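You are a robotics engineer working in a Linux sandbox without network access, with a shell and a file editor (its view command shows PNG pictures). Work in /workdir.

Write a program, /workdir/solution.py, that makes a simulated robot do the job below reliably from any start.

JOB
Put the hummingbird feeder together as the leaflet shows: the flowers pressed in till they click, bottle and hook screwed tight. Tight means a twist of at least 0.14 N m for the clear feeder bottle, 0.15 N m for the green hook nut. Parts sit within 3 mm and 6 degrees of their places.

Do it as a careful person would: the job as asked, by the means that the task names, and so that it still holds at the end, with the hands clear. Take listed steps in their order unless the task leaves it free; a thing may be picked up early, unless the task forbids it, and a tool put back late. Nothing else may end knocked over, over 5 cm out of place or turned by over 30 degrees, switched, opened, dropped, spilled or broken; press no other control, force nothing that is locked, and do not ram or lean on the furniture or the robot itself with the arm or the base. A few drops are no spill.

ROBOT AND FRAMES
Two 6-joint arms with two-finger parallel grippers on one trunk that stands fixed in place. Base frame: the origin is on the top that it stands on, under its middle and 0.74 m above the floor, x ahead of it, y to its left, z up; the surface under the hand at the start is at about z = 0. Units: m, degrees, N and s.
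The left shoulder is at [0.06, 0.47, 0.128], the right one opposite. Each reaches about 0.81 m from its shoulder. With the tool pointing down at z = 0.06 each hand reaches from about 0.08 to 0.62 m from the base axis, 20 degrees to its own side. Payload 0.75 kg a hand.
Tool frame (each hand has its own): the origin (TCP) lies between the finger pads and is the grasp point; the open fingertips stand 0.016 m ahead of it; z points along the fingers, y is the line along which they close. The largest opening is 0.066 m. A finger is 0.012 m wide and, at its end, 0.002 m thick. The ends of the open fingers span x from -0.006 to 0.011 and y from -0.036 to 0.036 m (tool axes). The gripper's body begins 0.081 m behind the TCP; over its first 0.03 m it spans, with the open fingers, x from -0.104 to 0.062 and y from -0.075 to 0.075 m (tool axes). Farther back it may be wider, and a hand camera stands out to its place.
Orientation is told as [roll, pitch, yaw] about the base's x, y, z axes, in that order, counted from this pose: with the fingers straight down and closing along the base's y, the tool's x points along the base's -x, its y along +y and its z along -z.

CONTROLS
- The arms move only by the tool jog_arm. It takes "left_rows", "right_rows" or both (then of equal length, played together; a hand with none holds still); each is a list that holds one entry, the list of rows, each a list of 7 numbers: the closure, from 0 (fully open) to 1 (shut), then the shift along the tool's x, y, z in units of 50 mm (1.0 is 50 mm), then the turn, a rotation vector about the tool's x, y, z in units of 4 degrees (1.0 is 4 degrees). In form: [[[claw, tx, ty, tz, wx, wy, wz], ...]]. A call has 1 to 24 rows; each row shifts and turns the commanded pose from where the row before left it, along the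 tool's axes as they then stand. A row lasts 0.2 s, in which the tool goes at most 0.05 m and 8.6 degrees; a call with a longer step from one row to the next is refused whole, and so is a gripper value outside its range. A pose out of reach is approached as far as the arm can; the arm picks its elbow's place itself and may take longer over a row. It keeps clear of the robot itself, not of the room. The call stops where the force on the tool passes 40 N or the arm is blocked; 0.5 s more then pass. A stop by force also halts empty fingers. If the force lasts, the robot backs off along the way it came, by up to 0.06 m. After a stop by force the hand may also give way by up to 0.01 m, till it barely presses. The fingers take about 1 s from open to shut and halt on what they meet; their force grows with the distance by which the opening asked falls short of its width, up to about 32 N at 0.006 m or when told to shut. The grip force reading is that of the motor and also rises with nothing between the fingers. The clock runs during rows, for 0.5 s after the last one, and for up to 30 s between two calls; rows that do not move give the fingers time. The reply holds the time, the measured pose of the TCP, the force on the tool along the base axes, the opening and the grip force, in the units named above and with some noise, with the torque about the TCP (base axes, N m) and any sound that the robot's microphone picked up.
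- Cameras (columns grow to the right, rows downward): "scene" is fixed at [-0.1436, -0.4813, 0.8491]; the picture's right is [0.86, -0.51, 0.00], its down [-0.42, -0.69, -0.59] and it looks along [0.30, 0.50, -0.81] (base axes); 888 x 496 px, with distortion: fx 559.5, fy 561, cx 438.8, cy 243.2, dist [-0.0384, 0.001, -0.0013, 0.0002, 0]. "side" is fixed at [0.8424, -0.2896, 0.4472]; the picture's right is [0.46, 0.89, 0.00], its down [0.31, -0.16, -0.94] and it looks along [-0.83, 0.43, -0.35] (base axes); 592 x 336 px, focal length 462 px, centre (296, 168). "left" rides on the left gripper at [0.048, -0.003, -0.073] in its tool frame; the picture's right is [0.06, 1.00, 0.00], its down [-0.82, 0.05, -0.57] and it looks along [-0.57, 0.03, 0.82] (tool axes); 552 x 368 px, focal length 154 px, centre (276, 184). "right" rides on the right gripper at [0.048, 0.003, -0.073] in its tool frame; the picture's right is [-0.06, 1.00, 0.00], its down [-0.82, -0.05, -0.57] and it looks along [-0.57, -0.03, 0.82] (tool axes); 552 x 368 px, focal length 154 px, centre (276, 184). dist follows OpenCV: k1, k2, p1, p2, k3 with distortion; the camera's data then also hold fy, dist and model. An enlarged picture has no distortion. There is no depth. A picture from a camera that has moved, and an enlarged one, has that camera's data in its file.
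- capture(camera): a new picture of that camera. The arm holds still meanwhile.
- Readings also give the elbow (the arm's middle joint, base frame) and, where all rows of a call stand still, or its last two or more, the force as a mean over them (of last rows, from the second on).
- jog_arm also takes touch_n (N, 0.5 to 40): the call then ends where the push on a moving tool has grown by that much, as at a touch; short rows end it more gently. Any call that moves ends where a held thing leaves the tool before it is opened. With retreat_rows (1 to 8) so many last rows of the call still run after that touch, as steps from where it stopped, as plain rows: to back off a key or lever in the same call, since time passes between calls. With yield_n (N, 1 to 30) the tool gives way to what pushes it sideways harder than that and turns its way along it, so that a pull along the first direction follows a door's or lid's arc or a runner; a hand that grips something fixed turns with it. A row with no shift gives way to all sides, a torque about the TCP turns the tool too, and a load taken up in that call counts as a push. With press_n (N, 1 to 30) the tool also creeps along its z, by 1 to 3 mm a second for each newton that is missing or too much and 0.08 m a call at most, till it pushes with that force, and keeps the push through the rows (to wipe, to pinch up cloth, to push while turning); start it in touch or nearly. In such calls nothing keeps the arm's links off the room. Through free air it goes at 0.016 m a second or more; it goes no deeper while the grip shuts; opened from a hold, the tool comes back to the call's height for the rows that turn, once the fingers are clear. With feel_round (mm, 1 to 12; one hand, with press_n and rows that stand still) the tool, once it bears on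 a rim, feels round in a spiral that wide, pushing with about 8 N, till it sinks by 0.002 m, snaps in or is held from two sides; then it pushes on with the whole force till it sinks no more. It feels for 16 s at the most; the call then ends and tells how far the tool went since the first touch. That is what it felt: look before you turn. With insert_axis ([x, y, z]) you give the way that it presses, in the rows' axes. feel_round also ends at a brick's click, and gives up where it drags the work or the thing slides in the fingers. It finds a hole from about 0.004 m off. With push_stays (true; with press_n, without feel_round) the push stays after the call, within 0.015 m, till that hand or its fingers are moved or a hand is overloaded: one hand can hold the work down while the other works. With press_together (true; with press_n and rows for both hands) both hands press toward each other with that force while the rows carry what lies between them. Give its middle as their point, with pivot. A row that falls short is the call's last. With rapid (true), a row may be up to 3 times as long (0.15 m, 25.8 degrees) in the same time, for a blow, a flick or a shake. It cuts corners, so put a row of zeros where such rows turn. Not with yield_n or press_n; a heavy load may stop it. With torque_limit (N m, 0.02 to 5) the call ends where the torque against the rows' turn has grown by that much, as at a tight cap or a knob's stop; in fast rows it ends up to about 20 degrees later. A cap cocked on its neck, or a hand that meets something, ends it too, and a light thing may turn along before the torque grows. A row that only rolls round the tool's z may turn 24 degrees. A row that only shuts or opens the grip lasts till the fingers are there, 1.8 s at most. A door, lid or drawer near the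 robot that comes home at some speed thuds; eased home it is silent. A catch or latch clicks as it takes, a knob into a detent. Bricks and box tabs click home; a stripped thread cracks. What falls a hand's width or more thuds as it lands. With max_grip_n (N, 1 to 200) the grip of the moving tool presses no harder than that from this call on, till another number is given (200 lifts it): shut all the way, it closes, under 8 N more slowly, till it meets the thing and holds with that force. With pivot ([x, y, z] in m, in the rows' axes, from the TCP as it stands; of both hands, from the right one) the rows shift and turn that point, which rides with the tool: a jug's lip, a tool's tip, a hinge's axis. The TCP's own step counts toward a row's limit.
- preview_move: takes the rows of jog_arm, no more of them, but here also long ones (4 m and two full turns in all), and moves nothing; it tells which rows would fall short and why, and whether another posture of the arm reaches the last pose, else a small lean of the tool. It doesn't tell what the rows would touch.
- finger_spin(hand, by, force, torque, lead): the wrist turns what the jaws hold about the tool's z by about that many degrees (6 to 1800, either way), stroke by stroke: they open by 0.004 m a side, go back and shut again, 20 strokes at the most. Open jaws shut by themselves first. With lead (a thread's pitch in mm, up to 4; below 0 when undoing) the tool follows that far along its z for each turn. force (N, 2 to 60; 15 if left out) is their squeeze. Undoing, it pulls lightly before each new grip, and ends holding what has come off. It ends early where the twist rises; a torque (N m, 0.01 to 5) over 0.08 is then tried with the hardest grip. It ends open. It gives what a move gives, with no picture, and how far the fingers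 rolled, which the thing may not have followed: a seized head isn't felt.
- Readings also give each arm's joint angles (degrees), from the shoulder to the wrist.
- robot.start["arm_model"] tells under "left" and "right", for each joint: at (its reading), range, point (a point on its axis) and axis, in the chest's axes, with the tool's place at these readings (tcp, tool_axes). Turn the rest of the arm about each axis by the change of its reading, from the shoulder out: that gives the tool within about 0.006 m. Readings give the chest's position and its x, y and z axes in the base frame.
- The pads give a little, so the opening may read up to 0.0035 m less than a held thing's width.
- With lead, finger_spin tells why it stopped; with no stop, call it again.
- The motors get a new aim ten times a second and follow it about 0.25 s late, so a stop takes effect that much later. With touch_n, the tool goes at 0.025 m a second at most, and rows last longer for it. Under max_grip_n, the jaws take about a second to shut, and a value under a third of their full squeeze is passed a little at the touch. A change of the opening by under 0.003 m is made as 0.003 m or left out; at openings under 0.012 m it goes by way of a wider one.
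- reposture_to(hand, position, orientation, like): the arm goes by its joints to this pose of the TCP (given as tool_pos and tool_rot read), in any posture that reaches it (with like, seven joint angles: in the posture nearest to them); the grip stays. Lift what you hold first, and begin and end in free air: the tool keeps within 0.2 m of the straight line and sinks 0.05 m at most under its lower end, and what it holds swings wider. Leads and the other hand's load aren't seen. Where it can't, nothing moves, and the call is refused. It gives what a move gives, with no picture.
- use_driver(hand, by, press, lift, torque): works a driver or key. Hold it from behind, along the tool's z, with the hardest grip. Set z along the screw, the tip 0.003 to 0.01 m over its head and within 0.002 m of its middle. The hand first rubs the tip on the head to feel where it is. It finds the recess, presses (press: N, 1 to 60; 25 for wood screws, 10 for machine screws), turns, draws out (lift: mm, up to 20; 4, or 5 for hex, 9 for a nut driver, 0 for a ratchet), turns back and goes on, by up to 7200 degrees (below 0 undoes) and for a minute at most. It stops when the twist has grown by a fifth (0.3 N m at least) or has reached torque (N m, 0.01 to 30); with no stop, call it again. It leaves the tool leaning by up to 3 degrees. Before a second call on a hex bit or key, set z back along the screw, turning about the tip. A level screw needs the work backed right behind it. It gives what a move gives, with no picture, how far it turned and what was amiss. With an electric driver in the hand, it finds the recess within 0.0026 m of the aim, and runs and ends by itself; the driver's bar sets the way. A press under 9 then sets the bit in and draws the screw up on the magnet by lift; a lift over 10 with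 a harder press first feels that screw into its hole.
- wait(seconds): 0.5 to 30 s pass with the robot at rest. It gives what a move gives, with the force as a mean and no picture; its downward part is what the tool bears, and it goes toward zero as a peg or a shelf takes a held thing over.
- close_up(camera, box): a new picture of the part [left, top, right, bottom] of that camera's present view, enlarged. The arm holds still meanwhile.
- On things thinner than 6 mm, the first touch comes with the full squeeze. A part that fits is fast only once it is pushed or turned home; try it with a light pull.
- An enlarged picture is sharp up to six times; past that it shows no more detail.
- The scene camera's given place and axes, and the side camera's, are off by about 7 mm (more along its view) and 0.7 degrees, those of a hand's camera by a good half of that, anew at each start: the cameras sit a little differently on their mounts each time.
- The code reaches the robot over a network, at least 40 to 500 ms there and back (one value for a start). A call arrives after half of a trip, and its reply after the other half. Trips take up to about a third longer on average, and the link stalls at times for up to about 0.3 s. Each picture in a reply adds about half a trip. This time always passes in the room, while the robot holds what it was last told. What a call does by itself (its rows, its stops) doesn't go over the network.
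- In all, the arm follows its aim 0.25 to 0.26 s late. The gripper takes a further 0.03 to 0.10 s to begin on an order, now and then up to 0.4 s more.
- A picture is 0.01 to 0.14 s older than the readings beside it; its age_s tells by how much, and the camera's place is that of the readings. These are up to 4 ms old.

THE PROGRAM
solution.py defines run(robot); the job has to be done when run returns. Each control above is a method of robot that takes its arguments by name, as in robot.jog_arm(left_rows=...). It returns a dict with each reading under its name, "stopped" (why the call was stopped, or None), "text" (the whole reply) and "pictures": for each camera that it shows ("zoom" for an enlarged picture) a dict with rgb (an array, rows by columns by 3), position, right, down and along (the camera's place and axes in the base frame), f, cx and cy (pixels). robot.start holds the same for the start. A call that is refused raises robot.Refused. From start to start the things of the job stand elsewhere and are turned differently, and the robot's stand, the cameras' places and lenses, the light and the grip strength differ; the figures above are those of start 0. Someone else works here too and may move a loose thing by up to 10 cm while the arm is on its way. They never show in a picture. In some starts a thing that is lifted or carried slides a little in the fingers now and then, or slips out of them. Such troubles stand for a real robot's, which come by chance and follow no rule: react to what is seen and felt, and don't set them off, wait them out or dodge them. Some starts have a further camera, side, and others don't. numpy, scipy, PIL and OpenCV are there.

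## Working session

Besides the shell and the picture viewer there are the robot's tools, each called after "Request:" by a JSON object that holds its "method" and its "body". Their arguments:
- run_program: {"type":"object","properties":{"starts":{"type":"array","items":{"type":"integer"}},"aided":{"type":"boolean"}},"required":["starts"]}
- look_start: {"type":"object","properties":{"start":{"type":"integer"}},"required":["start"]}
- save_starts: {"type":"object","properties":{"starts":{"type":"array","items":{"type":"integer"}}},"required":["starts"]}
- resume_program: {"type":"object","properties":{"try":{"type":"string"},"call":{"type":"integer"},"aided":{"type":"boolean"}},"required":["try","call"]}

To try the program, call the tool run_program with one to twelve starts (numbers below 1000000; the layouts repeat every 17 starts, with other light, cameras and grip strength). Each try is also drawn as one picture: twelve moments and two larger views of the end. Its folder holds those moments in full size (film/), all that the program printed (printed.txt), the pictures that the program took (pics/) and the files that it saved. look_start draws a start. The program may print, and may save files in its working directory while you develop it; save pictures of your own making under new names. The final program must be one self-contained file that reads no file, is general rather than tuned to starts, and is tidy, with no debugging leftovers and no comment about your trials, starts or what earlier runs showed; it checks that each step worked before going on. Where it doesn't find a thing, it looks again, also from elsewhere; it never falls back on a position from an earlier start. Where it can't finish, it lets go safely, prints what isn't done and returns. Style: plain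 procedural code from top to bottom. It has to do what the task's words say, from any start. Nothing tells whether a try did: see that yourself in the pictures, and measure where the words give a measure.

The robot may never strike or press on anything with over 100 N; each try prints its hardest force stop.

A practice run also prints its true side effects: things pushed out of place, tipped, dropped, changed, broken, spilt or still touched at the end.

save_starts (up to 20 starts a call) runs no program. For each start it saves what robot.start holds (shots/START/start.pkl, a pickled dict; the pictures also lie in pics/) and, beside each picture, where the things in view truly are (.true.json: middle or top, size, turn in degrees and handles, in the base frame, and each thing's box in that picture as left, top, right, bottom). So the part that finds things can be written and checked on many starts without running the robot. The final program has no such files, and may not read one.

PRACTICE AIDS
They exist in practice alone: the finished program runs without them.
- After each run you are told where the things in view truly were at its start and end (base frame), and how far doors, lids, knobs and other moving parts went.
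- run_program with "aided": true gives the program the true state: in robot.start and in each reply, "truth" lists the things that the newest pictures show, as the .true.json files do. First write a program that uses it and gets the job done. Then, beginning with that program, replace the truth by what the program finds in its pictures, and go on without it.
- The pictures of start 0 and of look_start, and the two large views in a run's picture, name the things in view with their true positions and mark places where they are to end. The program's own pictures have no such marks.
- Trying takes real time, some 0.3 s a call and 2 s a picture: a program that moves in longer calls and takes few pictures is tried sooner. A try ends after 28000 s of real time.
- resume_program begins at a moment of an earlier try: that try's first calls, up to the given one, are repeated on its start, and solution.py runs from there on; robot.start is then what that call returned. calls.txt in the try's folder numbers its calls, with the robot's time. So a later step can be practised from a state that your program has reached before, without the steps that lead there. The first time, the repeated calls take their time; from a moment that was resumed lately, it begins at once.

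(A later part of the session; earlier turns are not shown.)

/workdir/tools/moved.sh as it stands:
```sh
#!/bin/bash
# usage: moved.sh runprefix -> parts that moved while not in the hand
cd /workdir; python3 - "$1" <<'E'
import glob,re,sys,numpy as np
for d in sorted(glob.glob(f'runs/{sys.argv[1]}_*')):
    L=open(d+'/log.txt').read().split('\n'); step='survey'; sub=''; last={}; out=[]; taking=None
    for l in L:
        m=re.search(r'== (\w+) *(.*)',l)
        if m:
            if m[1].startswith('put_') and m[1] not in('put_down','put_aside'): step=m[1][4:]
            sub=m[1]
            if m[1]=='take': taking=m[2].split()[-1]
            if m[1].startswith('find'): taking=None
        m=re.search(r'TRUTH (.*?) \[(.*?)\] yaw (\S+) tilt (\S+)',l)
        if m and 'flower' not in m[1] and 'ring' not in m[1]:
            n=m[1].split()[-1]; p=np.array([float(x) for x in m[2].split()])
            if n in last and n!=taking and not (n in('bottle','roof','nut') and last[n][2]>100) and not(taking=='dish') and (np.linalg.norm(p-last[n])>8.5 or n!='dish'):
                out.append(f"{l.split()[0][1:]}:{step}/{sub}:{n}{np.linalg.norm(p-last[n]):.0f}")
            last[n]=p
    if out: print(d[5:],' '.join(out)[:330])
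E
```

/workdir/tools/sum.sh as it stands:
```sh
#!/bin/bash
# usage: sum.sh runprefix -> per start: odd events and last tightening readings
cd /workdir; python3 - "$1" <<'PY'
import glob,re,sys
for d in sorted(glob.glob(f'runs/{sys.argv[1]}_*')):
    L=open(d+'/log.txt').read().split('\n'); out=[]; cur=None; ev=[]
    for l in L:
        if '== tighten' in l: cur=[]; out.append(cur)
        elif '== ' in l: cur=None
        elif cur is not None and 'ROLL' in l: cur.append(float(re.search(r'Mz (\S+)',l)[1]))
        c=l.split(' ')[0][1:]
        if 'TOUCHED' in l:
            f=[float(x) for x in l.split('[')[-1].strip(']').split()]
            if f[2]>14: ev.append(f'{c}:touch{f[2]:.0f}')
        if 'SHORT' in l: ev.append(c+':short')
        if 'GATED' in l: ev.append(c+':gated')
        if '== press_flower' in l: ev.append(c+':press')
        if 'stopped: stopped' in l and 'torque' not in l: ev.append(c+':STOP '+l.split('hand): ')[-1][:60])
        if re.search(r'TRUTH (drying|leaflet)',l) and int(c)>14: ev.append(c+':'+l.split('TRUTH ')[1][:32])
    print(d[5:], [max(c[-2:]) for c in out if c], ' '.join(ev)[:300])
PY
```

Request:
{"method": "run_program", "body": {"starts": [136,137,138,139,140,141,142,143,144,145,146,147], "aided": true}}

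```text
start 136: the program ran to its end; ended at 723 s after 497 calls; force stops 0; side effects: none; picture: runs/039_start136/film.png
truly, at the start (base frame, m): red feeder dish middle [0.17, 0.014, 0.02], turned -99.0 degrees; green perch ring middle [0.043, 0.22, 0.006], turned -77.0 degrees; red feeder roof middle [0.229, 0.209, 0.017], turned -92.0 degrees; yellow feeder flower middle [0.016, -0.122, 0.019], turned -85.0 degrees; yellow feeder flower middle [0.021, -0.182, 0.019], turned -85.0 degrees; yellow feeder flower middle [0.075, -0.117, 0.019], turned -85.0 degrees; yellow feeder flower middle [0.08, -0.177, 0.019], turned -85.0 degrees; clear feeder bottle middle [0.057, -0.248, 0.086], turned -85.0 degrees; green hook nut middle [0.15, -0.093, 0.026], turned -113.0 degrees; leaflet middle [0.449, 0.256, 0.133], turned -80.0 degrees; drying board middle [0.051, -0.183, 0.009], turned -85.0 degrees
truly, at the end (base frame, m): red feeder dish middle [0.174, 0.021, 0.02], turned -93.0 degrees; green perch ring middle [0.174, 0.021, 0.012], turned -92.0 degrees; red feeder roof middle [0.174, 0.021, 0.159], turned -91.0 degrees; yellow feeder flower middle [0.147, 0.049, 0.036], turned -106.0 degrees; yellow feeder flower middle [0.202, 0.046, 0.036], turned -121.0 degrees; yellow feeder flower middle [0.145, -0.006, 0.036], turned -61.0 degrees; yellow feeder flower middle [0.2, -0.009, 0.036], turned -47.0 degrees; clear feeder bottle middle [0.174, 0.021, 0.108], turned -93.0 degrees; green hook nut middle [0.174, 0.02, 0.202], turned 37.0 degrees; leaflet middle [0.449, 0.256, 0.133], turned -80.0 degrees; drying board middle [0.051, -0.185, 0.009], turned -85.0 degrees
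The feeder is put together.
calls 497 views 128 clock 722.9

start 137: the program ran to its end; ended at 795 s after 474 calls; force stops 0; side effects: none; picture: runs/039_start137/film.png
truly, at the start (base frame, m): red feeder dish middle [0.168, -0.068, 0.02], turned -108.0 degrees; green perch ring middle [0.031, 0.204, 0.006], turned -67.0 degrees; red feeder roof middle [0.226, 0.152, 0.017], turned -92.0 degrees; yellow feeder flower middle [0.075, -0.194, 0.019], turned -93.0 degrees; yellow feeder flower middle [0.072, -0.254, 0.019], turned -93.0 degrees; yellow feeder flower middle [0.135, -0.197, 0.019], turned -93.0 degrees; yellow feeder flower middle [0.132, -0.257, 0.019], turned -93.0 degrees; clear feeder bottle middle [0.098, -0.324, 0.086], turned -93.0 degrees; green hook nut middle [0.271, -0.211, 0.026], turned -69.0 degrees; leaflet middle [0.413, 0.161, 0.133], turned -86.0 degrees; drying board middle [0.102, -0.259, 0.009], turned -93.0 degrees
truly, at the end (base frame, m): red feeder dish middle [0.167, -0.071, 0.02], turned -117.0 degrees; green perch ring middle [0.168, -0.07, 0.012], turned -26.0 degrees; red feeder roof middle [0.168, -0.071, 0.159], turned -91.0 degrees; yellow feeder flower middle [0.204, -0.06, 0.036], turned -126.0 degrees; yellow feeder flower middle [0.155, -0.035, 0.036], turned -113.0 degrees; yellow feeder flower middle [0.179, -0.109, 0.036], turned -114.0 degrees; yellow feeder flower middle [0.13, -0.084, 0.036], turned -130.0 degrees; clear feeder bottle middle [0.167, -0.071, 0.108], turned -85.0 degrees; green hook nut middle [0.167, -0.071, 0.202], turned 15.0 degrees; leaflet middle [0.413, 0.161, 0.133], turned -86.0 degrees; drying board middle [0.102, -0.259, 0.009], turned -93.0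 degrees
The feeder is put together.
calls 474 views 122 clock 794.6

start 138: the program ran to its end; ended at 902 s after 574 calls; force stops 0; side effects: none; picture: runs/039_start138/film.png
truly, at the start (base frame, m): red feeder dish middle [0.147, 0.049, 0.02], turned -66.0 degrees; green perch ring middle [0.046, 0.259, 0.006], turned -74.0 degrees; red feeder roof middle [0.239, 0.283, 0.017], turned -106.0 degrees; yellow feeder flower middle [0.005, -0.187, 0.019], turned -89.0 degrees; yellow feeder flower middle [0.005, -0.247, 0.019], turned -89.0 degrees; yellow feeder flower middle [0.065, -0.186, 0.019], turned -89.0 degrees; yellow feeder flower middle [0.065, -0.246, 0.019], turned -89.0 degrees; clear feeder bottle middle [0.036, -0.316, 0.086], turned -89.0 degrees; green hook nut middle [0.133, -0.066, 0.026], turned -118.0 degrees; leaflet middle [0.455, 0.188, 0.133], turned -85.0 degrees
truly, at the end (base frame, m): red feeder dish middle [0.163, 0.007, 0.02], turned -97.0 degrees; green perch ring middle [0.164, 0.007, 0.012], turned -96.0 degrees; red feeder roof middle [0.162, 0.008, 0.159], turned -131.0 degrees; yellow feeder flower middle [0.187, -0.024, 0.036], turned -124.0 degrees; yellow feeder flower middle [0.195, 0.031, 0.036], turned -3.0 degrees; yellow feeder flower middle [0.132, -0.017, 0.036], turned -110.0 degrees; yellow feeder flower middle [0.139, 0.038, 0.036], turned -108.0 degrees; clear feeder bottle middle [0.163, 0.007, 0.108], turned -151.0 degrees; green hook nut middle [0.163, 0.007, 0.202], turned 61.0 degrees; leaflet middle [0.455, 0.188, 0.133], turned -85.0 degrees; drying board middle [0.038, -0.251, 0.009], turned -90.0 degrees
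Trouble: the dish is no longer where it stood.
The feeder is put together.
calls 574 views 149 clock 902.3

start 139: the program ran to its end; ended at 819 s after 544 calls; force stops 0; side effects: none; picture: runs/039_start139/film.png
truly, at the start (base frame, m): red feeder dish middle [0.161, 0.043, 0.02], turned -57.0 degrees; green perch ring middle [0.073, 0.274, 0.006], turned -90.0 degrees; red feeder roof middle [0.266, 0.251, 0.017], turned -89.0 degrees; yellow feeder flower middle [0.008, -0.168, 0.019], turned -84.0 degrees; yellow feeder flower middle [0.014, -0.228, 0.019], turned -84.0 degrees; yellow feeder flower middle [0.068, -0.162, 0.019], turned -84.0 degrees; yellow feeder flower middle [0.074, -0.222, 0.019], turned -84.0 degrees; clear feeder bottle middle [0.051, -0.293, 0.086], turned -84.0 degrees; green hook nut middle [0.196, -0.111, 0.026], turned -83.0 degrees; leaflet middle [0.471, 0.346, 0.133], turned -86.0 degrees; drying board middle [0.045, -0.229, 0.009], turned -84.0 degrees
truly, at the end (base frame, m): red feeder dish middle [0.146, 0.011, 0.02], turned -70.0 degrees; green perch ring middle [0.147, 0.011, 0.012], turned -70.0 degrees; red feeder roof middle [0.146, 0.01, 0.159], turned -129.0 degrees; yellow feeder flower middle [0.111, 0.026, 0.036], turned -110.0 degrees; yellow feeder flower middle [0.162, 0.047, 0.036], turned 131.0 degrees; yellow feeder flower middle [0.182, -0.006, 0.036], turned -111.0 degrees; yellow feeder flower middle [0.131, -0.026, 0.036], turned -68.0 degrees; clear feeder bottle middle [0.146, 0.011, 0.108], turned -137.0 degrees; green hook nut middle [0.146, 0.01, 0.202], turned 60.0 degrees; leaflet middle [0.471, 0.346, 0.133], turned -86.0 degrees; drying board middle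 [0.043, -0.229, 0.009], turned -85.0 degrees
The feeder is put together.
calls 544 views 137 clock 819.4

start 140: the program ran to its end; ended at 915 s after 620 calls; force stops 0; side effects: none; picture: runs/039_start140/film.png
truly, at the start (base frame, m): red feeder dish middle [0.154, 0.058, 0.02], turned -67.0 degrees; green perch ring middle [0.066, 0.266, 0.006], turned -82.0 degrees; red feeder roof middle [0.25, 0.218, 0.017], turned -97.0 degrees; yellow feeder flower middle [0.017, -0.204, 0.019], turned -65.0 degrees; yellow feeder flower middle [0.042, -0.258, 0.019], turned -65.0 degrees; yellow feeder flower middle [0.071, -0.178, 0.019], turned -65.0 degrees; yellow feeder flower middle [0.097, -0.232, 0.019], turned -65.0 degrees; clear feeder bottle middle [0.099, -0.308, 0.086], turned -65.0 degrees; green hook nut middle [0.074, -0.107, 0.026], turned -109.0 degrees; leaflet middle [0.48, 0.265, 0.133], turned -84.0 degrees; drying board middle [0.071, -0.249, 0.009], turned -65.0 degrees
truly, at the end (base frame, m): red feeder dish middle [0.149, 0.02, 0.02], turned -68.0 degrees; green perch ring middle [0.149, 0.02, 0.012], turned 112.0 degrees; red feeder roof middle [0.149, 0.021, 0.159], turned 109.0 degrees; yellow feeder flower middle [0.112, 0.035, 0.036], turned -155.0 degrees; yellow feeder flower middle [0.165, 0.056, 0.036], turned -36.0 degrees; yellow feeder flower middle [0.133, -0.016, 0.036], turned -111.0 degrees; yellow feeder flower middle [0.185, 0.004, 0.036], turned -80.0 degrees; clear feeder bottle middle [0.149, 0.02, 0.108], turned -81.0 degrees; green hook nut middle [0.149, 0.02, 0.202], turned 46.0 degrees; leaflet middle [0.48, 0.265, 0.133], turned -84.0 degrees; drying board middle [0.071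, -0.252, 0.009], turned -65.0 degrees
Trouble: the ring is no longer where it stood.
Trouble: the left arm was stopped on its way.
The feeder is put together.
calls 620 views 162 clock 914.9

start 141: the program ran to its end; ended at 971 s after 581 calls; force stops 0; side effects: none; picture: runs/039_start141/film.png
truly, at the start (base frame, m): red feeder dish middle [0.154, 0.009, 0.02], turned -93.0 degrees; green perch ring middle [0.023, 0.268, 0.006], turned -70.0 degrees; red feeder roof middle [0.224, 0.245, 0.017], turned -94.0 degrees; yellow feeder flower middle [0.074, -0.207, 0.019], turned -87.0 degrees; yellow feeder flower middle [0.077, -0.267, 0.019], turned -87.0 degrees; yellow feeder flower middle [0.134, -0.204, 0.019], turned -87.0 degrees; yellow feeder flower middle [0.137, -0.264, 0.019], turned -87.0 degrees; clear feeder bottle middle [0.111, -0.334, 0.086], turned -87.0 degrees; green hook nut middle [0.287, -0.027, 0.026], turned -115.0 degrees; leaflet middle [0.44, 0.179, 0.133], turned -95.0 degrees; drying board middle [0.107, -0.27, 0.009], turned -87.0 degrees
truly, at the end (base frame, m): red feeder dish middle [0.152, 0.002, 0.02], turned -102.0 degrees; green perch ring middle [0.152, 0.003, 0.012], turned -11.0 degrees; red feeder roof middle [0.152, 0.003, 0.159], turned -118.0 degrees; yellow feeder flower middle [0.131, 0.034, 0.036], turned -99.0 degrees; yellow feeder flower middle [0.185, 0.023, 0.036], turned -100.0 degrees; yellow feeder flower middle [0.173, -0.031, 0.036], turned -99.0 degrees; yellow feeder flower middle [0.119, -0.02, 0.036], turned -115.0 degrees; clear feeder bottle middle [0.152, 0.002, 0.108], turned -108.0 degrees; green hook nut middle [0.152, 0.002, 0.202], turned 176.0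 degrees; drying board middle [0.107, -0.268, 0.009], turned -87.0 degrees; leaflet middle [0.44, 0.179, 0.133], turned -95.0 degrees
Trouble: the bottle was not found.
The feeder is put together.
calls 581 views 150 clock 970.8

start 142: the program ran to its end; ended at 924 s after 510 calls; force stops 0; side effects: none; picture: runs/039_start142/film.png
truly, at the start (base frame, m): red feeder dish middle [0.148, 0.104, 0.02], turned 94.0 degrees; green perch ring middle [0.206, -0.135, 0.006], turned 110.0 degrees; red feeder roof middle [0.024, -0.123, 0.017], turned 90.0 degrees; yellow feeder flower middle [0.195, 0.227, 0.019], turned 64.0 degrees; yellow feeder flower middle [0.221, 0.281, 0.019], turned 64.0 degrees; yellow feeder flower middle [0.141, 0.254, 0.019], turned 64.0 degrees; yellow feeder flower middle [0.168, 0.308, 0.019], turned 64.0 degrees; clear feeder bottle middle [0.225, 0.356, 0.086], turned 64.0 degrees; green hook nut middle [0.066, 0.219, 0.026], turned 77.0 degrees; drying board middle [0.196, 0.298, 0.009], turned 64.0 degrees
truly, at the end (base frame, m): red feeder dish middle [0.146, 0.106, 0.02], turned 88.0 degrees; green perch ring middle [0.147, 0.106, 0.012], turned -92.0 degrees; red feeder roof middle [0.146, 0.106, 0.159], turned 76.0 degrees; yellow feeder flower middle [0.12, 0.135, 0.036], turned 40.0 degrees; yellow feeder flower middle [0.175, 0.133, 0.036], turned 31.0 degrees; yellow feeder flower middle [0.118, 0.08, 0.036], turned 40.0 degrees; yellow feeder flower middle [0.173, 0.078, 0.036], turned 55.0 degrees; clear feeder bottle middle [0.146, 0.106, 0.108], turned 20.0 degrees; green hook nut middle [0.146, 0.106, 0.202], turned -118.0 degrees; drying board middle [0.196, 0.299, 0.009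], turned 64.0 degrees
Trouble: the ring is no longer where it stood.
The feeder is put together.
calls 510 views 130 clock 924.1

start 143: the program ran to its end; ended at 1054 s after 540 calls; force stops 0; side effects: none; picture: runs/039_start143/film.png
truly, at the start (base frame, m): red feeder dish middle [0.145, 0.016, 0.02], turned -103.0 degrees; green perch ring middle [0.039, 0.25, 0.006], turned -67.0 degrees; red feeder roof middle [0.225, 0.282, 0.017], turned -91.0 degrees; yellow feeder flower middle [0.016, -0.136, 0.019], turned -83.0 degrees; yellow feeder flower middle [0.023, -0.196, 0.019], turned -83.0 degrees; yellow feeder flower middle [0.075, -0.129, 0.019], turned -83.0 degrees; yellow feeder flower middle [0.083, -0.188, 0.019], turned -83.0 degrees; clear feeder bottle middle [0.061, -0.261, 0.086], turned -83.0 degrees; green hook nut middle [0.207, -0.096, 0.026], turned -121.0 degrees; leaflet middle [0.429, 0.174, 0.133], turned -98.0 degrees; drying board middle [0.053, -0.196, 0.009], turned -83.0 degrees
truly, at the end (base frame, m): red feeder dish middle [0.144, 0.009, 0.02], turned -111.0 degrees; green perch ring middle [0.145, 0.009, 0.012], turned -111.0 degrees; red feeder roof middle [0.145, 0.008, 0.159], turned -110.0 degrees; yellow feeder flower middle [0.128, 0.044, 0.036], turned -140.0 degrees; yellow feeder flower middle [0.18, 0.024, 0.036], turned -110.0 degrees; yellow feeder flower middle [0.16, -0.027, 0.036], turned -108.0 degrees; yellow feeder flower middle [0.108, -0.007, 0.036], turned -125.0 degrees; clear feeder bottle middle [0.144, 0.009, 0.108], turned -92.0 degrees; green hook nut middle [0.144, 0.009, 0.202], turned 42.0 degrees; leaflet middle [0.429, 0.174, 0.133], turned -98.0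 degrees; drying board middle [0.055, -0.196, 0.009], turned -84.0 degrees
The feeder is put together.
calls 540 views 134 clock 1054.2

start 144: the program ran to its end; ended at 790 s after 545 calls; force stops 0; side effects: none; picture: runs/039_start144/film.png
truly, at the start (base frame, m): red feeder dish middle [0.152, 0.039, 0.02], turned -108.0 degrees; green perch ring middle [0.05, 0.264, 0.006], turned -74.0 degrees; red feeder roof middle [0.235, 0.242, 0.017], turned -95.0 degrees; yellow feeder flower middle [0.007, -0.142, 0.019], turned -64.0 degrees; yellow feeder flower middle [0.033, -0.196, 0.019], turned -64.0 degrees; yellow feeder flower middle [0.061, -0.116, 0.019], turned -64.0 degrees; yellow feeder flower middle [0.087, -0.17, 0.019], turned -64.0 degrees; clear feeder bottle middle [0.09, -0.245, 0.086], turned -64.0 degrees; green hook nut middle [0.27, -0.08, 0.026], turned -110.0 degrees; leaflet middle [0.433, 0.296, 0.133], turned -91.0 degrees; drying board middle [0.062, -0.187, 0.009], turned -64.0 degrees
truly, at the end (base frame, m): red feeder dish middle [0.13, 0.019, 0.02], turned -114.0 degrees; green perch ring middle [0.131, 0.019, 0.012], turned -112.0 degrees; red feeder roof middle [0.13, 0.018, 0.159], turned -110.0 degrees; yellow feeder flower middle [0.094, 0.004, 0.036], turned -82.0 degrees; yellow feeder flower middle [0.144, -0.018, 0.036], turned -96.0 degrees; yellow feeder flower middle [0.116, 0.054, 0.036], turned -66.0 degrees; yellow feeder flower middle [0.166, 0.032, 0.036], turned -85.0 degrees; clear feeder bottle middle [0.13, 0.019, 0.108], turned -71.0 degrees; green hook nut middle [0.13, 0.019, 0.202], turned 56.0 degrees; leaflet middle [0.433, 0.296, 0.133], turned -91.0 degrees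; drying board middle [0.061, -0.186, 0.009], turned -64.0 degrees
Trouble: the left arm was stopped on its way.
The feeder is put together.
calls 545 views 139 clock 789.9

start 145: the program ran to its end; ended at 829 s after 507 calls; force stops 0; side effects: none; picture: runs/039_start145/film.png
truly, at the start (base frame, m): red feeder dish middle [0.142, 0.041, 0.02], turned -97.0 degrees; green perch ring middle [0.027, 0.248, 0.006], turned -72.0 degrees; red feeder roof middle [0.241, 0.213, 0.017], turned -104.0 degrees; yellow feeder flower middle [0.02, -0.097, 0.019], turned -94.0 degrees; yellow feeder flower middle [0.015, -0.157, 0.019], turned -94.0 degrees; yellow feeder flower middle [0.08, -0.101, 0.019], turned -94.0 degrees; yellow feeder flower middle [0.075, -0.161, 0.019], turned -94.0 degrees; clear feeder bottle middle [0.04, -0.228, 0.086], turned -94.0 degrees; green hook nut middle [0.22, -0.141, 0.026], turned -67.0 degrees; leaflet middle [0.492, 0.186, 0.133], turned -92.0 degrees; drying board middle [0.045, -0.163, 0.009], turned -94.0 degrees
truly, at the end (base frame, m): red feeder dish middle [0.124, 0.026, 0.02], turned -104.0 degrees; green perch ring middle [0.125, 0.025, 0.012], turned -104.0 degrees; red feeder roof middle [0.124, 0.026, 0.159], turned -99.0 degrees; yellow feeder flower middle [0.104, 0.058, 0.036], turned -117.0 degrees; yellow feeder flower middle [0.157, 0.045, 0.036], turned -162.0 degrees; yellow feeder flower middle [0.144, -0.009, 0.036], turned -115.0 degrees; yellow feeder flower middle [0.09, 0.005, 0.036], turned -116.0 degrees; clear feeder bottle middle [0.124, 0.026, 0.108], turned -100.0 degrees; green hook nut middle [0.124, 0.025, 0.202], turned 85.0 degrees; leaflet middle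 [0.492, 0.186, 0.133], turned -92.0 degrees; drying board middle [0.045, -0.164, 0.009], turned -94.0 degrees
The feeder is put together.
calls 507 views 131 clock 828.6

start 146: the program ran to its end; ended at 875 s after 574 calls; force stops 0; side effects: none; picture: runs/039_start146/film.png
truly, at the start (base frame, m): red feeder dish middle [0.154, 0.029, 0.02], turned -83.0 degrees; green perch ring middle [0.035, 0.25, 0.006], turned -74.0 degrees; red feeder roof middle [0.222, 0.225, 0.017], turned -91.0 degrees; yellow feeder flower middle [0.054, -0.115, 0.019], turned -94.0 degrees; yellow feeder flower middle [0.05, -0.175, 0.019], turned -94.0 degrees; yellow feeder flower middle [0.114, -0.12, 0.019], turned -94.0 degrees; yellow feeder flower middle [0.11, -0.179, 0.019], turned -94.0 degrees; clear feeder bottle middle [0.075, -0.246, 0.086], turned -94.0 degrees; green hook nut middle [0.182, -0.076, 0.026], turned -88.0 degrees; leaflet middle [0.451, 0.199, 0.133], turned -79.0 degrees; drying board middle [0.08, -0.182, 0.009], turned -94.0 degrees
truly, at the end (base frame, m): red feeder dish middle [0.156, 0.025, 0.02], turned -89.0 degrees; green perch ring middle [0.157, 0.026, 0.012], turned 91.0 degrees; red feeder roof middle [0.157, 0.025, 0.159], turned -116.0 degrees; yellow feeder flower middle [0.183, 0.052, 0.036], turned -115.0 degrees; yellow feeder flower middle [0.128, 0.052, 0.036], turned -162.0 degrees; yellow feeder flower middle [0.184, -0.003, 0.036], turned -116.0 degrees; yellow feeder flower middle [0.129, -0.003, 0.036], turned -102.0 degrees; clear feeder bottle middle [0.156, 0.025, 0.108], turned -103.0 degrees; green hook nut middle [0.156, 0.025, 0.202], turned 71.0 degrees; leaflet middle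 [0.451, 0.199, 0.133], turned -79.0 degrees; drying board middle [0.08, -0.178, 0.009], turned -94.0 degrees
Trouble: the ring is no longer where it stood.
The feeder is put together.
calls 574 views 139 clock 875.1

start 147: the program ran to its end; ended at 775 s after 476 calls; force stops 0; side effects: none; picture: runs/039_start147/film.png
truly, at the start (base frame, m): red feeder dish middle [0.182, 0.001, 0.02], turned -102.0 degrees; green perch ring middle [0.032, 0.196, 0.006], turned -66.0 degrees; red feeder roof middle [0.22, 0.19, 0.017], turned -90.0 degrees; yellow feeder flower middle [0.036, -0.123, 0.019], turned -85.0 degrees; yellow feeder flower middle [0.041, -0.183, 0.019], turned -85.0 degrees; yellow feeder flower middle [0.096, -0.118, 0.019], turned -85.0 degrees; yellow feeder flower middle [0.101, -0.178, 0.019], turned -85.0 degrees; clear feeder bottle middle [0.077, -0.249, 0.086], turned -85.0 degrees; green hook nut middle [0.275, -0.144, 0.026], turned -120.0 degrees; leaflet middle [0.431, 0.064, 0.133], turned -83.0 degrees; drying board middle [0.071, -0.184, 0.009], turned -85.0 degrees
truly, at the end (base frame, m): red feeder dish middle [0.189, 0.0, 0.02], turned -108.0 degrees; green perch ring middle [0.189, 0.0, 0.012], turned -17.0 degrees; red feeder roof middle [0.189, 0.0, 0.159], turned -112.0 degrees; yellow feeder flower middle [0.171, 0.034, 0.036], turned -136.0 degrees; yellow feeder flower middle [0.224, 0.017, 0.036], turned -105.0 degrees; yellow feeder flower middle [0.207, -0.036, 0.036], turned -104.0 degrees; yellow feeder flower middle [0.155, -0.018, 0.036], turned -46.0 degrees; clear feeder bottle middle [0.189, 0.0, 0.108], turned -100.0 degrees; green hook nut middle [0.189, 0.0,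 0.202], turned 30.0 degrees; drying board middle [0.073, -0.187, 0.009], turned -86.0 degrees; leaflet middle [0.431, 0.064, 0.133], turned -83.0 degrees
Trouble: the ring is no longer where it stood.
The feeder is put together.
calls 476 views 123 clock 775.3
```

```bash
cd /workdir && tools/sum.sh 039; tools/moved.sh 039; wc -l src/*; cat tools/build.sh
```

```text
039_start136 [0.27, 0.27] 
039_start137 [0.26, 0.25] 
039_start138 [0.28, 0.24] 
039_start139 [0.26, 0.25] 
039_start140 [0.25, 0.26] 468:STOP the held thing left the tool; the commanded pose is now the 
039_start141 [0.25, 0.25] 101:touch17
039_start142 [0.25, 0.27] 
039_start143 [0.25, 0.25] 
039_start144 [0.27, 0.26] 72:STOP the held thing left the tool; the commanded pose is now the 
039_start145 [0.28, 0.27] 
039_start146 [0.23, 0.33] 
039_start147 [0.26, 0.26] 
039_start137 446:nut/regrip:dish10
039_start145 502:nut/let_go:dish14
  106 src/00_head.py
  116 src/10_models.py
  299 src/20_vision.py
  277 src/30_motion.py
  108 src/40_eye.py
  209 src/50_plan.py
  222 src/60_find.py
  343 src/65_handle.py
  353 src/70_steps.py
 2033 total
#!/bin/bash
# usage: tools/build.sh [extra files...]  (src/*.py + extras -> solution.py)
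cd /workdir; cat src/[0-9]*.py "$@" > solution.py; python3 -m py_compile solution.py && echo built $(wc -l < solution.py)
```

```bash
cd /workdir && ls runs/039_start141; grep -n -i -B12 -A12 "was not found" runs/039_start141/log.txt | cut -c1-200 | head -80
```

```text
calls.txt
ck_132.pkl
ck_176.pkl
ck_220.pkl
ck_269.pkl
ck_343.pkl
ck_428.pkl
ck_479.pkl
ck_84.pkl
film
film.png
follow.pkl
log.txt
pics
printed.txt
solution.py
views.pkl
29-[26 41s] v10 fit bottle 0.02 moved [-1.7  9.1  1.8] [-0.4  0.1  0. ] at [-97.7 -85.9   7.8] tilt 0.4
30-[26 41s] v10 fit bottle 0.02 moved [-1.1 15.1  2.4] [-0.5  0.3  0. ] at [ -98.1 -101.9    8.4] tilt 0.6
31-[27 41s] v11 fit bottle 0.03 moved [-2.4  2.3  2.1] [-0.4 -0.7  0.9] at [-95.4 -56.7   8.1] tilt 0.8
32-[27 41s] v11 fit bottle 0.03 moved [-4.   2.9  1.7] [-0.5  0.1  0.7] at [-97.  -56.1   7.7] tilt 0.5
33-[27 41s] v11 fit bottle 0.03 moved [-1.9 13.6  2.4] [-0.4 -0.5  0.1] at [-95.9 -73.4   8.4] tilt 0.7
34-[27 41s] == look_from_above  right bottle
35-[30 46s] v13 fit bottle 0.01 moved [-3.7  0.8  0.7] [ 0.  -0.5  0. ] at [-95.7 -68.2   6.7] tilt 0.5
36-[30 46s] v13 fit bottle 0.01 moved [-1.2  1.3  0.6] [-0.5 -0.3 -0.1] at [-93.2 -67.7   6.6] tilt 0.6
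37-[30 46s] v13 fit bottle 0.03 moved [-0.2 10.6  0.3] [-0.1  1.  -0. ] at [-93.2 -68.4   6.3] tilt 1.0
38-[31 46s] v14 fit bottle 0.01 moved [0.3 0.4 0.2] [-0.  0. -0.] at [-103.7  -35.6    6.2] tilt 0.0
39-[31 46s] v14 fit bottle 0.01 moved [ 0.2 -1.1 -0.1] [ 0.  0. -0.] at [-103.8  -37.1    5.9] tilt 0.0
40-[31 46s] v14 fit bottle 0.02 moved [-10.4  -5.9  -0. ] [ 0.1 -0.3 -0. ] at [-103.4  -69.9    6. ] tilt 0.3
41:[31 46s] !! TROUBLE in find the bottle was not found
42-[31 46s] == recover 
43-[31 46s] == get_clear 
44-[38 54s] mount left True [ 3.8  4.5 -6.2]
45-[43 63s] mount right True [-7.7 -2.   4.6]
46-[45 63s] == find  bottle
47-[45 63s] == look_from_above  right bottle
48-[50 77s] v18 fit bottle 0.12 moved [ 1.  -3.7 -6.3] [0.1 0.3 0.2] at [ 107.  -311.7   -0.3] tilt 0.3
49-[50 77s] v18 fit bottle 0.80 moved [ 17.7 -24.5   0.5] [ 0.1 -2.3  0.1] at [ 123.7 -332.5    6.5] tilt 2.3
50-[50 77s] v18 fit bottle 0.79 moved [0.7 3.5 0.5] [ 0.1 -2.3  0.1] at [ 123.7 -332.5    6.5] tilt 2.3
51-[50 77s] == find  nut right
52-[50 77s] == look_from_above  right nut
53-[54 82s] v20 fit nut 0.62 moved [1.3 2.  0.4] [-0.3 -0.1 -4.3] at [283.3 -26.    0.4] tilt 0.3
```

```bash
cd /workdir && head -30 runs/039_start141/log.txt | cut -c1-200; cat src/60_find.py
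```

```text
[1 1s]    TRUTH red feeder dish [154.   9.  20.] yaw -93.0 tilt 0
[1 1s]    TRUTH green perch ring [ 23. 268.   6.] yaw -70.0 tilt 0
[1 1s]    TRUTH red feeder roof [224. 245.  17.] yaw -94.0 tilt 0
[1 1s]    TRUTH yellow feeder flower [  74. -207.   19.] yaw -87.0 tilt 0
[1 1s]    TRUTH yellow feeder flower [  77. -267.   19.] yaw -87.0 tilt 0
[1 1s]    TRUTH yellow feeder flower [ 134. -204.   19.] yaw -87.0 tilt 0
[1 1s]    TRUTH yellow feeder flower [ 137. -264.   19.] yaw -87.0 tilt 0
[1 1s]    TRUTH clear feeder bottle [ 111. -334.   86.] yaw -87.0 tilt 0
[1 1s]    TRUTH green hook nut [287. -27.  26.] yaw -115.0 tilt 0
[1 1s]    TRUTH leaflet [440. 179. 133.] yaw -95.0 tilt 0
[1 1s]    TRUTH drying board [ 107. -270.    9.] yaw -87.0 tilt 0
[4 4s] mount right True [-7.7 -2.   4.6]
[9 13s] mount left True [ 3.8  4.5 -6.1]
[11 13s] == find  bottle
[11 13s] == look_from_above  right bottle
[16 29s] == look_from_above  right bottle
[20 38s] v5 fit bottle 0.01 moved [-1.1  1.1  0.8] [-0.2 -0.3 -0. ] at [-93.1 -70.9   6.8] tilt 0.3
[20 38s] v5 fit bottle 0.02 moved [ 1.2 15.2  3.4] [-0.7  0.4  0.1] at [-90.8 -56.8   9.4] tilt 0.8
[20 38s] v5 fit bottle 0.02 moved [ 0.8 15.4  0.8] [ 0.   0.6 -0. ] at [-92.2 -84.6   6.8] tilt 0.6
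[21 38s] v6 fit bottle 0.01 moved [-6.  -2.7  0.1] [ 0.2 -0.8  0. ] at [-101.  -110.7    6.1] tilt 0.8
[21 38s] v6 fit bottle 0.02 moved [ 2.9 10.2  1. ] [-0.2  0.5 -0.1] at [-92.1 -97.8   7. ] tilt 0.5
[21 38s] v6 fit bottle 0.02 moved [-2.3 -0.2  0.1] [ 0. -0.  0.] at [-104.3  -79.2    6.1] tilt 0.1
[22 38s] v7 fit bottle 0.05 moved [-5.7  1.8 -0. ] [ 0.5 -0.5  0. ] at [-100.7 -229.2    6. ] tilt 0.7
[22 38s] v7 fit bottle 0.06 moved [-11.   -2.1   0.3] [ 0.7  0.  -0. ] at [-106.  -233.1    6.3] tilt 0.7
[22 38s] == look_from_above  right bottle
[25 41s] v9 fit bottle 0.04 moved [-8.7  3.2  0.5] [-0.2 -0.6 -0.2] at [-107.7 -253.8    6.5] tilt 0.7
[25 41s] v9 fit bottle 0.08 moved [-9.2 -4.2  1.3] [-0.1 -0.7 -0. ] at [-108.2 -261.2    7.3] tilt 0.7
[26 41s] v10 fit bottle 0.02 moved [-1.5  4.3  3. ] [-0.6  0.1  0. ] at [-97.5 -90.7   9. ] tilt 0.6
[26 41s] v10 fit bottle 0.02 moved [-1.7  9.1  1.8] [-0.4  0.1  0. ] at [-97.7 -85.9   7.8] tilt 0.4
[26 41s] v10 fit bottle 0.02 moved [-1.1 15.1  2.4] [-0.5  0.3  0. ] at [ -98.1 -101.9    8.4] tilt 0.6

# ---------------------------------------------------------------- finding parts

SWEEP = [(0.2, 0.0), (0.15, -0.2), (0.15, 0.2), (0.3, -0.15), (0.3, 0.15), (0.05, -0.3), (0.05, 0.3)]
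MAP_PITCH = 5 * MM
MAP = np.stack(np.meshgrid(np.arange(-0.1, 0.45, MAP_PITCH), np.arange(-0.45, 0.45, MAP_PITCH), [0.0]), -1)[:, :, 0]


def taken(cell, shape, point):
    """Whether this place belongs to another part of the same colour, or to the robot."""
    rings = [("dish" if cell["fitted"] else "ring", 0.09)] * (not cell["failures"])
    roofs = [("roof", 0.05)] * (not cell["fitted"] and not cell["failures"])
    others = {"roof": [("dish", 0.08)], "dish": roofs, "nut": rings}.get(shape["name"], [])
    others = [(cell["at"][name][:3, 3], radius) for name, radius in others if name in cell["at"]]
    others += [(place(cell["at"]["dish"], seat[:3, 3]), 0.016 if cell["failures"] else 0.05)
               for part, seat in cell["fitted"] if part is FLOWER and shape is FLOWER]
    others += [(np.zeros(3), 0.06)] + [(arm["points"][1], 0.1) for arm in cell["arms"].values()]
    return any(size(middle[:2] - point[:2]) < radius for middle, radius in others)


def candidates(cell, shape, view, middle, reach):
    """Scores and places where a picture's colours suit a part. After a failure the part may also lie on its side."""
    count = 8 if shape is FLOWER else 4
    looks = [shape] + [LYING_BOTTLE] * (shape is BOTTLE and cell["failures"] > 0)
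    back, front = cell["span"][0] - 0.04, cell["span"][1] + 0.04
    return [(score, point) for one in looks for score, point in likely_places(one, view, middle, reach, count)
            if score > 0.33 and back < point[0] < front and not taken(cell, shape, point)]


def sightings(cell, shape, pictures):
    """Places where the fixed cameras' pictures seem to show a part, the likeliest first."""
    found = []
    for picture in pictures:
        view = view_of(picture, camera_of(picture), balance_of(picture))
        for score, point in candidates(cell, shape, view, (0.15, 0.0), 0.42):
            if point[0] > -0.12 and stretch(nearest_arm(cell, point, True), point) < 0.6:
                share = fit_afresh(shape, pose(point), view, (0.02, 0.02, 0.01, 1, 1, 20))[1]
                found.append((score + share, point))
    return [point for _, point in sorted(found, key=lambda entry: -entry[0])]


def fixed_pictures(cell):
    if cell["working"]:
        park(cell, cell["arms"][cell["working"]])
    return [cell["robot"].capture(camera=name)["pictures"][name]
            for name in ("scene", "side") if name in cell["robot"].start["pictures"]]


def spot(arm, shape, where, view, afresh=False, others=()):
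    """Fit a standing part in a view. Returns its pose, or None if it is not there."""
    others = held_parts(arm) + list(others)
    found, share = fit_near(shape, where, view, slack_for(arm, shape, 0.01), others)
    if afresh or share < GOOD_FIT[shape["name"]] + 0.2:
        likeliest = likely_places(shape, view, where[:3, 3], 0.03, 1)[0][1]
        for point in [where[:3, 3]] + [likeliest] * (size(likeliest - where[:3, 3]) > 5 * MM):
            again = fit_afresh(shape, pose(point, spin(yaw_of(where))), view, slack_for(arm, shape, 0.02), others)
            if again[1] > share + 0.02:
                found, share = again
    if share < GOOD_FIT[shape["name"]] or abs(found[2, 3] - shape["rest"]) > 0.03:
        return None
    found = level(arm, shape, found, shape["rest"])
    view["camera"] = true_pose(arm) @ arm["mount"]
    return found


def measure(arm, shape, where, afresh=False):
    """Fit a standing part in a new close view."""
    return spot(arm, shape, where, look(arm, extent(shape, where, 14 * MM if afresh else 8 * MM)), afresh)


def hover(cell, arm, point, distance, best_lean=0):
    """Bring the hand's camera over a point, the fingers that far from it."""
    choices = [(0.1 * abs(lean - best_lean) + 40 * abs(aside),
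                pose(point, tilted(yaw, lean)) @ pose((-0.01, aside, -distance)))
               for yaw in range(0, 360, 30) for lean in (0, 20, 40) for aside in (0.0, -0.09, 0.09)]
    if cell["failures"] and not arm["held"]:
        set_opening(arm, max(arm["width"], 0.045))
    goal = choices[easiest(arm, choices, arm["width"], obstacles(cell))][1]
    if crowding(hand_balls(arm["width"]), goal, obstacles(cell)) > 0.02:
        raise Trouble("there is no room to look from")
    travel(cell, arm, goal, min(0.12, distance + 0.05))


def measure_fallen(cell, arm, shape, point):
    """Fit a part that may have fallen, from here and again from nearer. Returns its pose or None."""
    radius = max(breadth(cell, shape["name"]), shape["solids"][:, 3].max() * 0.8) + 0.012
    middle = point + UP * min(FALLS[shape["name"]][2], 0.022)
    for nearer in (False, True):
        if nearer:
            hover(cell, arm, middle, 0.03 + radius, 20)
        where, share = fit_fallen(shape, middle, look(arm, middle + [bearing(45 * k) * radius for k in range(8)]))
        middle = middle_of(shape, where)
        poor = share < GOOD_FIT[shape["name"]] - 0.1 * (not nearer)
        if poor or not -0.01 < middle[2] < 0.07 or taken(cell, shape, middle):
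            return None
    return where


def overview(cell, arm):
    """A whole view from the hand's camera. Notes where it shows nothing on the top but the red and green parts."""
    view = look(arm)
    pixels, depth = project(view, MAP)
    table, red, green, wood = [inside(view, pixels) & (depth > 0.02) & (sample(colour(view, tint), pixels) > 0.5)
                               for tint in ("table", "red", "green", "wood")]
    cell["bare"] = (cell["bare"] | table | red | green) & ~(wood & ~red)
    return view


def look_from_above(cell, arm, shape, point):
    """Search round a place with the hand's camera. Returns the part's pose or None."""
    top = shape["rest"] + shape["solids"][:, 3].max()
    hover(cell, arm, np.r_[point[:2], top], 0.07 if top > 0.1 else 0.16)
    wary = cell["failures"] > 0 and shape["name"] in FALLS
    places = candidates(cell, shape, overview(cell, arm), point, 0.2 if wary else 0.135)
    places.sort(key=lambda entry: size(entry[1][:2] - point[:2]) * (10 if wary else 1) - entry[0])
    for _, at in places[:5 if wary else 3]:
        where = measure(arm, shape, pose(at), afresh=True)
        if wary and (where is None or abs(where[2, 3] - shape["rest"]) > 3 * MM):
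            fallen = measure_fallen(cell, arm, shape, at)
            where = where if fallen is None else fallen
        if where is not None and not taken(cell, shape, where[:3, 3]):
            return where
    return None


def find(cell, shape, arm=None):
    """Find a part: where it was last seen, then where the fixed cameras show it, then all over the top."""
    name = shape["name"]
    for stage in range(3):
        if stage == 0:
            points = [cell["at"][name][:3, 3]] if name in cell["at"] else []
        elif stage == 1:
            points = sightings(cell, shape, fixed_pictures(cell))[:3]
        else:
            points = [np.array(point) for point in SWEEP] * (cell["failures"] > 0)
        for point in points:
            seeker = arm if arm and stretch(arm, point) < 0.66 else nearest_arm(cell, point)
            try:
                where = look_from_above(cell, call_up(cell, seeker), shape, point)
            except Trouble as trouble:
                print(f"Looking for the {name}: {trouble}.")
                continue
            if where is not None:
                cell["at"][name] = where
                return where
    raise Trouble(f"the {name} was not found")


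def follow_part(cell, arm, shape):
    """Measure a part on the top again."""
    where = cell["at"][shape["name"]]
    if tilt_of(where) > 5 or abs(where[2, 3] - shape["rest"]) > 6 * MM:
        where = fit_loosely(shape, [where], look(arm, extent(shape, where, 12 * MM)))
    else:
        where = measure(arm, shape, where)
    if where is None:
        raise Trouble(f"the {shape['name']} is no longer where it stood")
    cell["at"][shape["name"]] = where
    return where


def measure_held(arm, view, slides=(0.0,), swivels=(0.0,)):
    """Fit the held part in a view; it may have slid and swivelled in the fingers. Returns whether it is there."""
    shape, hold = arm["held"]
    tool = view["camera"] @ inverse(arm["mount"])
    where = fit_loosely(shape, [shifted(tool @ pose(PAD, turn([0, swivel, 0])) @ pose(-PAD) @ hold, -UP * slide)
                                for slide in slides for swivel in swivels], view)
    if where is not None:
        arm["held"] = (shape, inverse(tool) @ where)
    return where is not None


def check_held(arm):
    if measure_held(arm, look(arm, extent(*held_parts(arm)[0]))):
        return
    if not measure_held(arm, look(arm, extent(*held_parts(arm)[0], 0.02)), (0.0, 0.01, 0.02, 0.03), (0.0, -0.25, 0.25)):
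        raise Trouble(f"the {arm['held'][0]['name']} is not in the hand as it was gripped")


def over_seat(cell, arm, seat):
    """The held part's pose in the dish's frame, if it is taken to stand upright on the axis of that seat."""
    where = inverse(cell["at"]["dish"]) @ held_parts(arm)[0][1]
    return pose(np.r_[seat[:2, 3], where[2, 3]], spin(yaw_of(where)))


def check_both(cell, arm, seat):
    """Fit the held part and the feeder in one view. Returns how far the part is from its seat (in the dish's frame)."""
    view = look(arm, np.vstack([extent(cell["feeder"], cell["at"]["dish"]), extent(*held_parts(arm)[0])]))
    seen = measure_held(arm, view)
    if not seen and cell["loose"] is None:
        check_held(arm)
    dish = spot(arm, cell["feeder"], cell["at"]["dish"], view)
    if dish is None:
        dish = measure(arm, cell["feeder"], cell["at"]["dish"], afresh=True)
    if dish is None:
        raise Trouble("the dish is no longer where it stood")
    cell["at"]["dish"] = dish
    if cell["loose"] is not None and (not seen or size((held_parts(arm)[0][1] - dish @ seat)[:2, 3]) > 2.5 * MM):
        arm["held"] = (arm["held"][0], inverse(true_pose(arm)) @ dish @ over_seat(cell, arm, seat))
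        check_held(arm)
    return (held_parts(arm)[0][1] - dish @ seat)[:3, 3]


def inspect(cell, arm, shape, seat):
    """Look for a part about that seat, also from a bit higher. Returns its pose in the dish's frame, or None."""
    for attempt in range(3):
        if attempt:
            rise(arm, 0.015)
        dish = cell["at"]["dish"]
        view = look(arm, np.vstack([extent(cell["feeder"], dish), extent(shape, dish @ seat)]))
        dish = spot(arm, cell["feeder"], dish, view, others=[(shape, dish @ seat)])
        if dish is not None:
            cell["at"]["dish"] = dish
            slack, others = (1.5 * MM, 1.5 * MM, 4 * MM, 3, 3, 10), [(cell["feeder"], dish)]
            fits = [fit(shape, shifted(dish @ seat, UP * up), view, (4, 2, 1.2, 1), slack, others)
                    for up in (0.0, 5 * MM, -5 * MM)[:1 + 2 * bool(attempt or cell["failures"])]]
            where, share = max(fits, key=lambda entry: entry[1])
            if share > GOOD_FIT[shape["name"]]:
                return inverse(dish) @ by_spokes(shape, where, view)
    if dish is None:
        raise Trouble("the dish is no longer where it stood")
    return None
```

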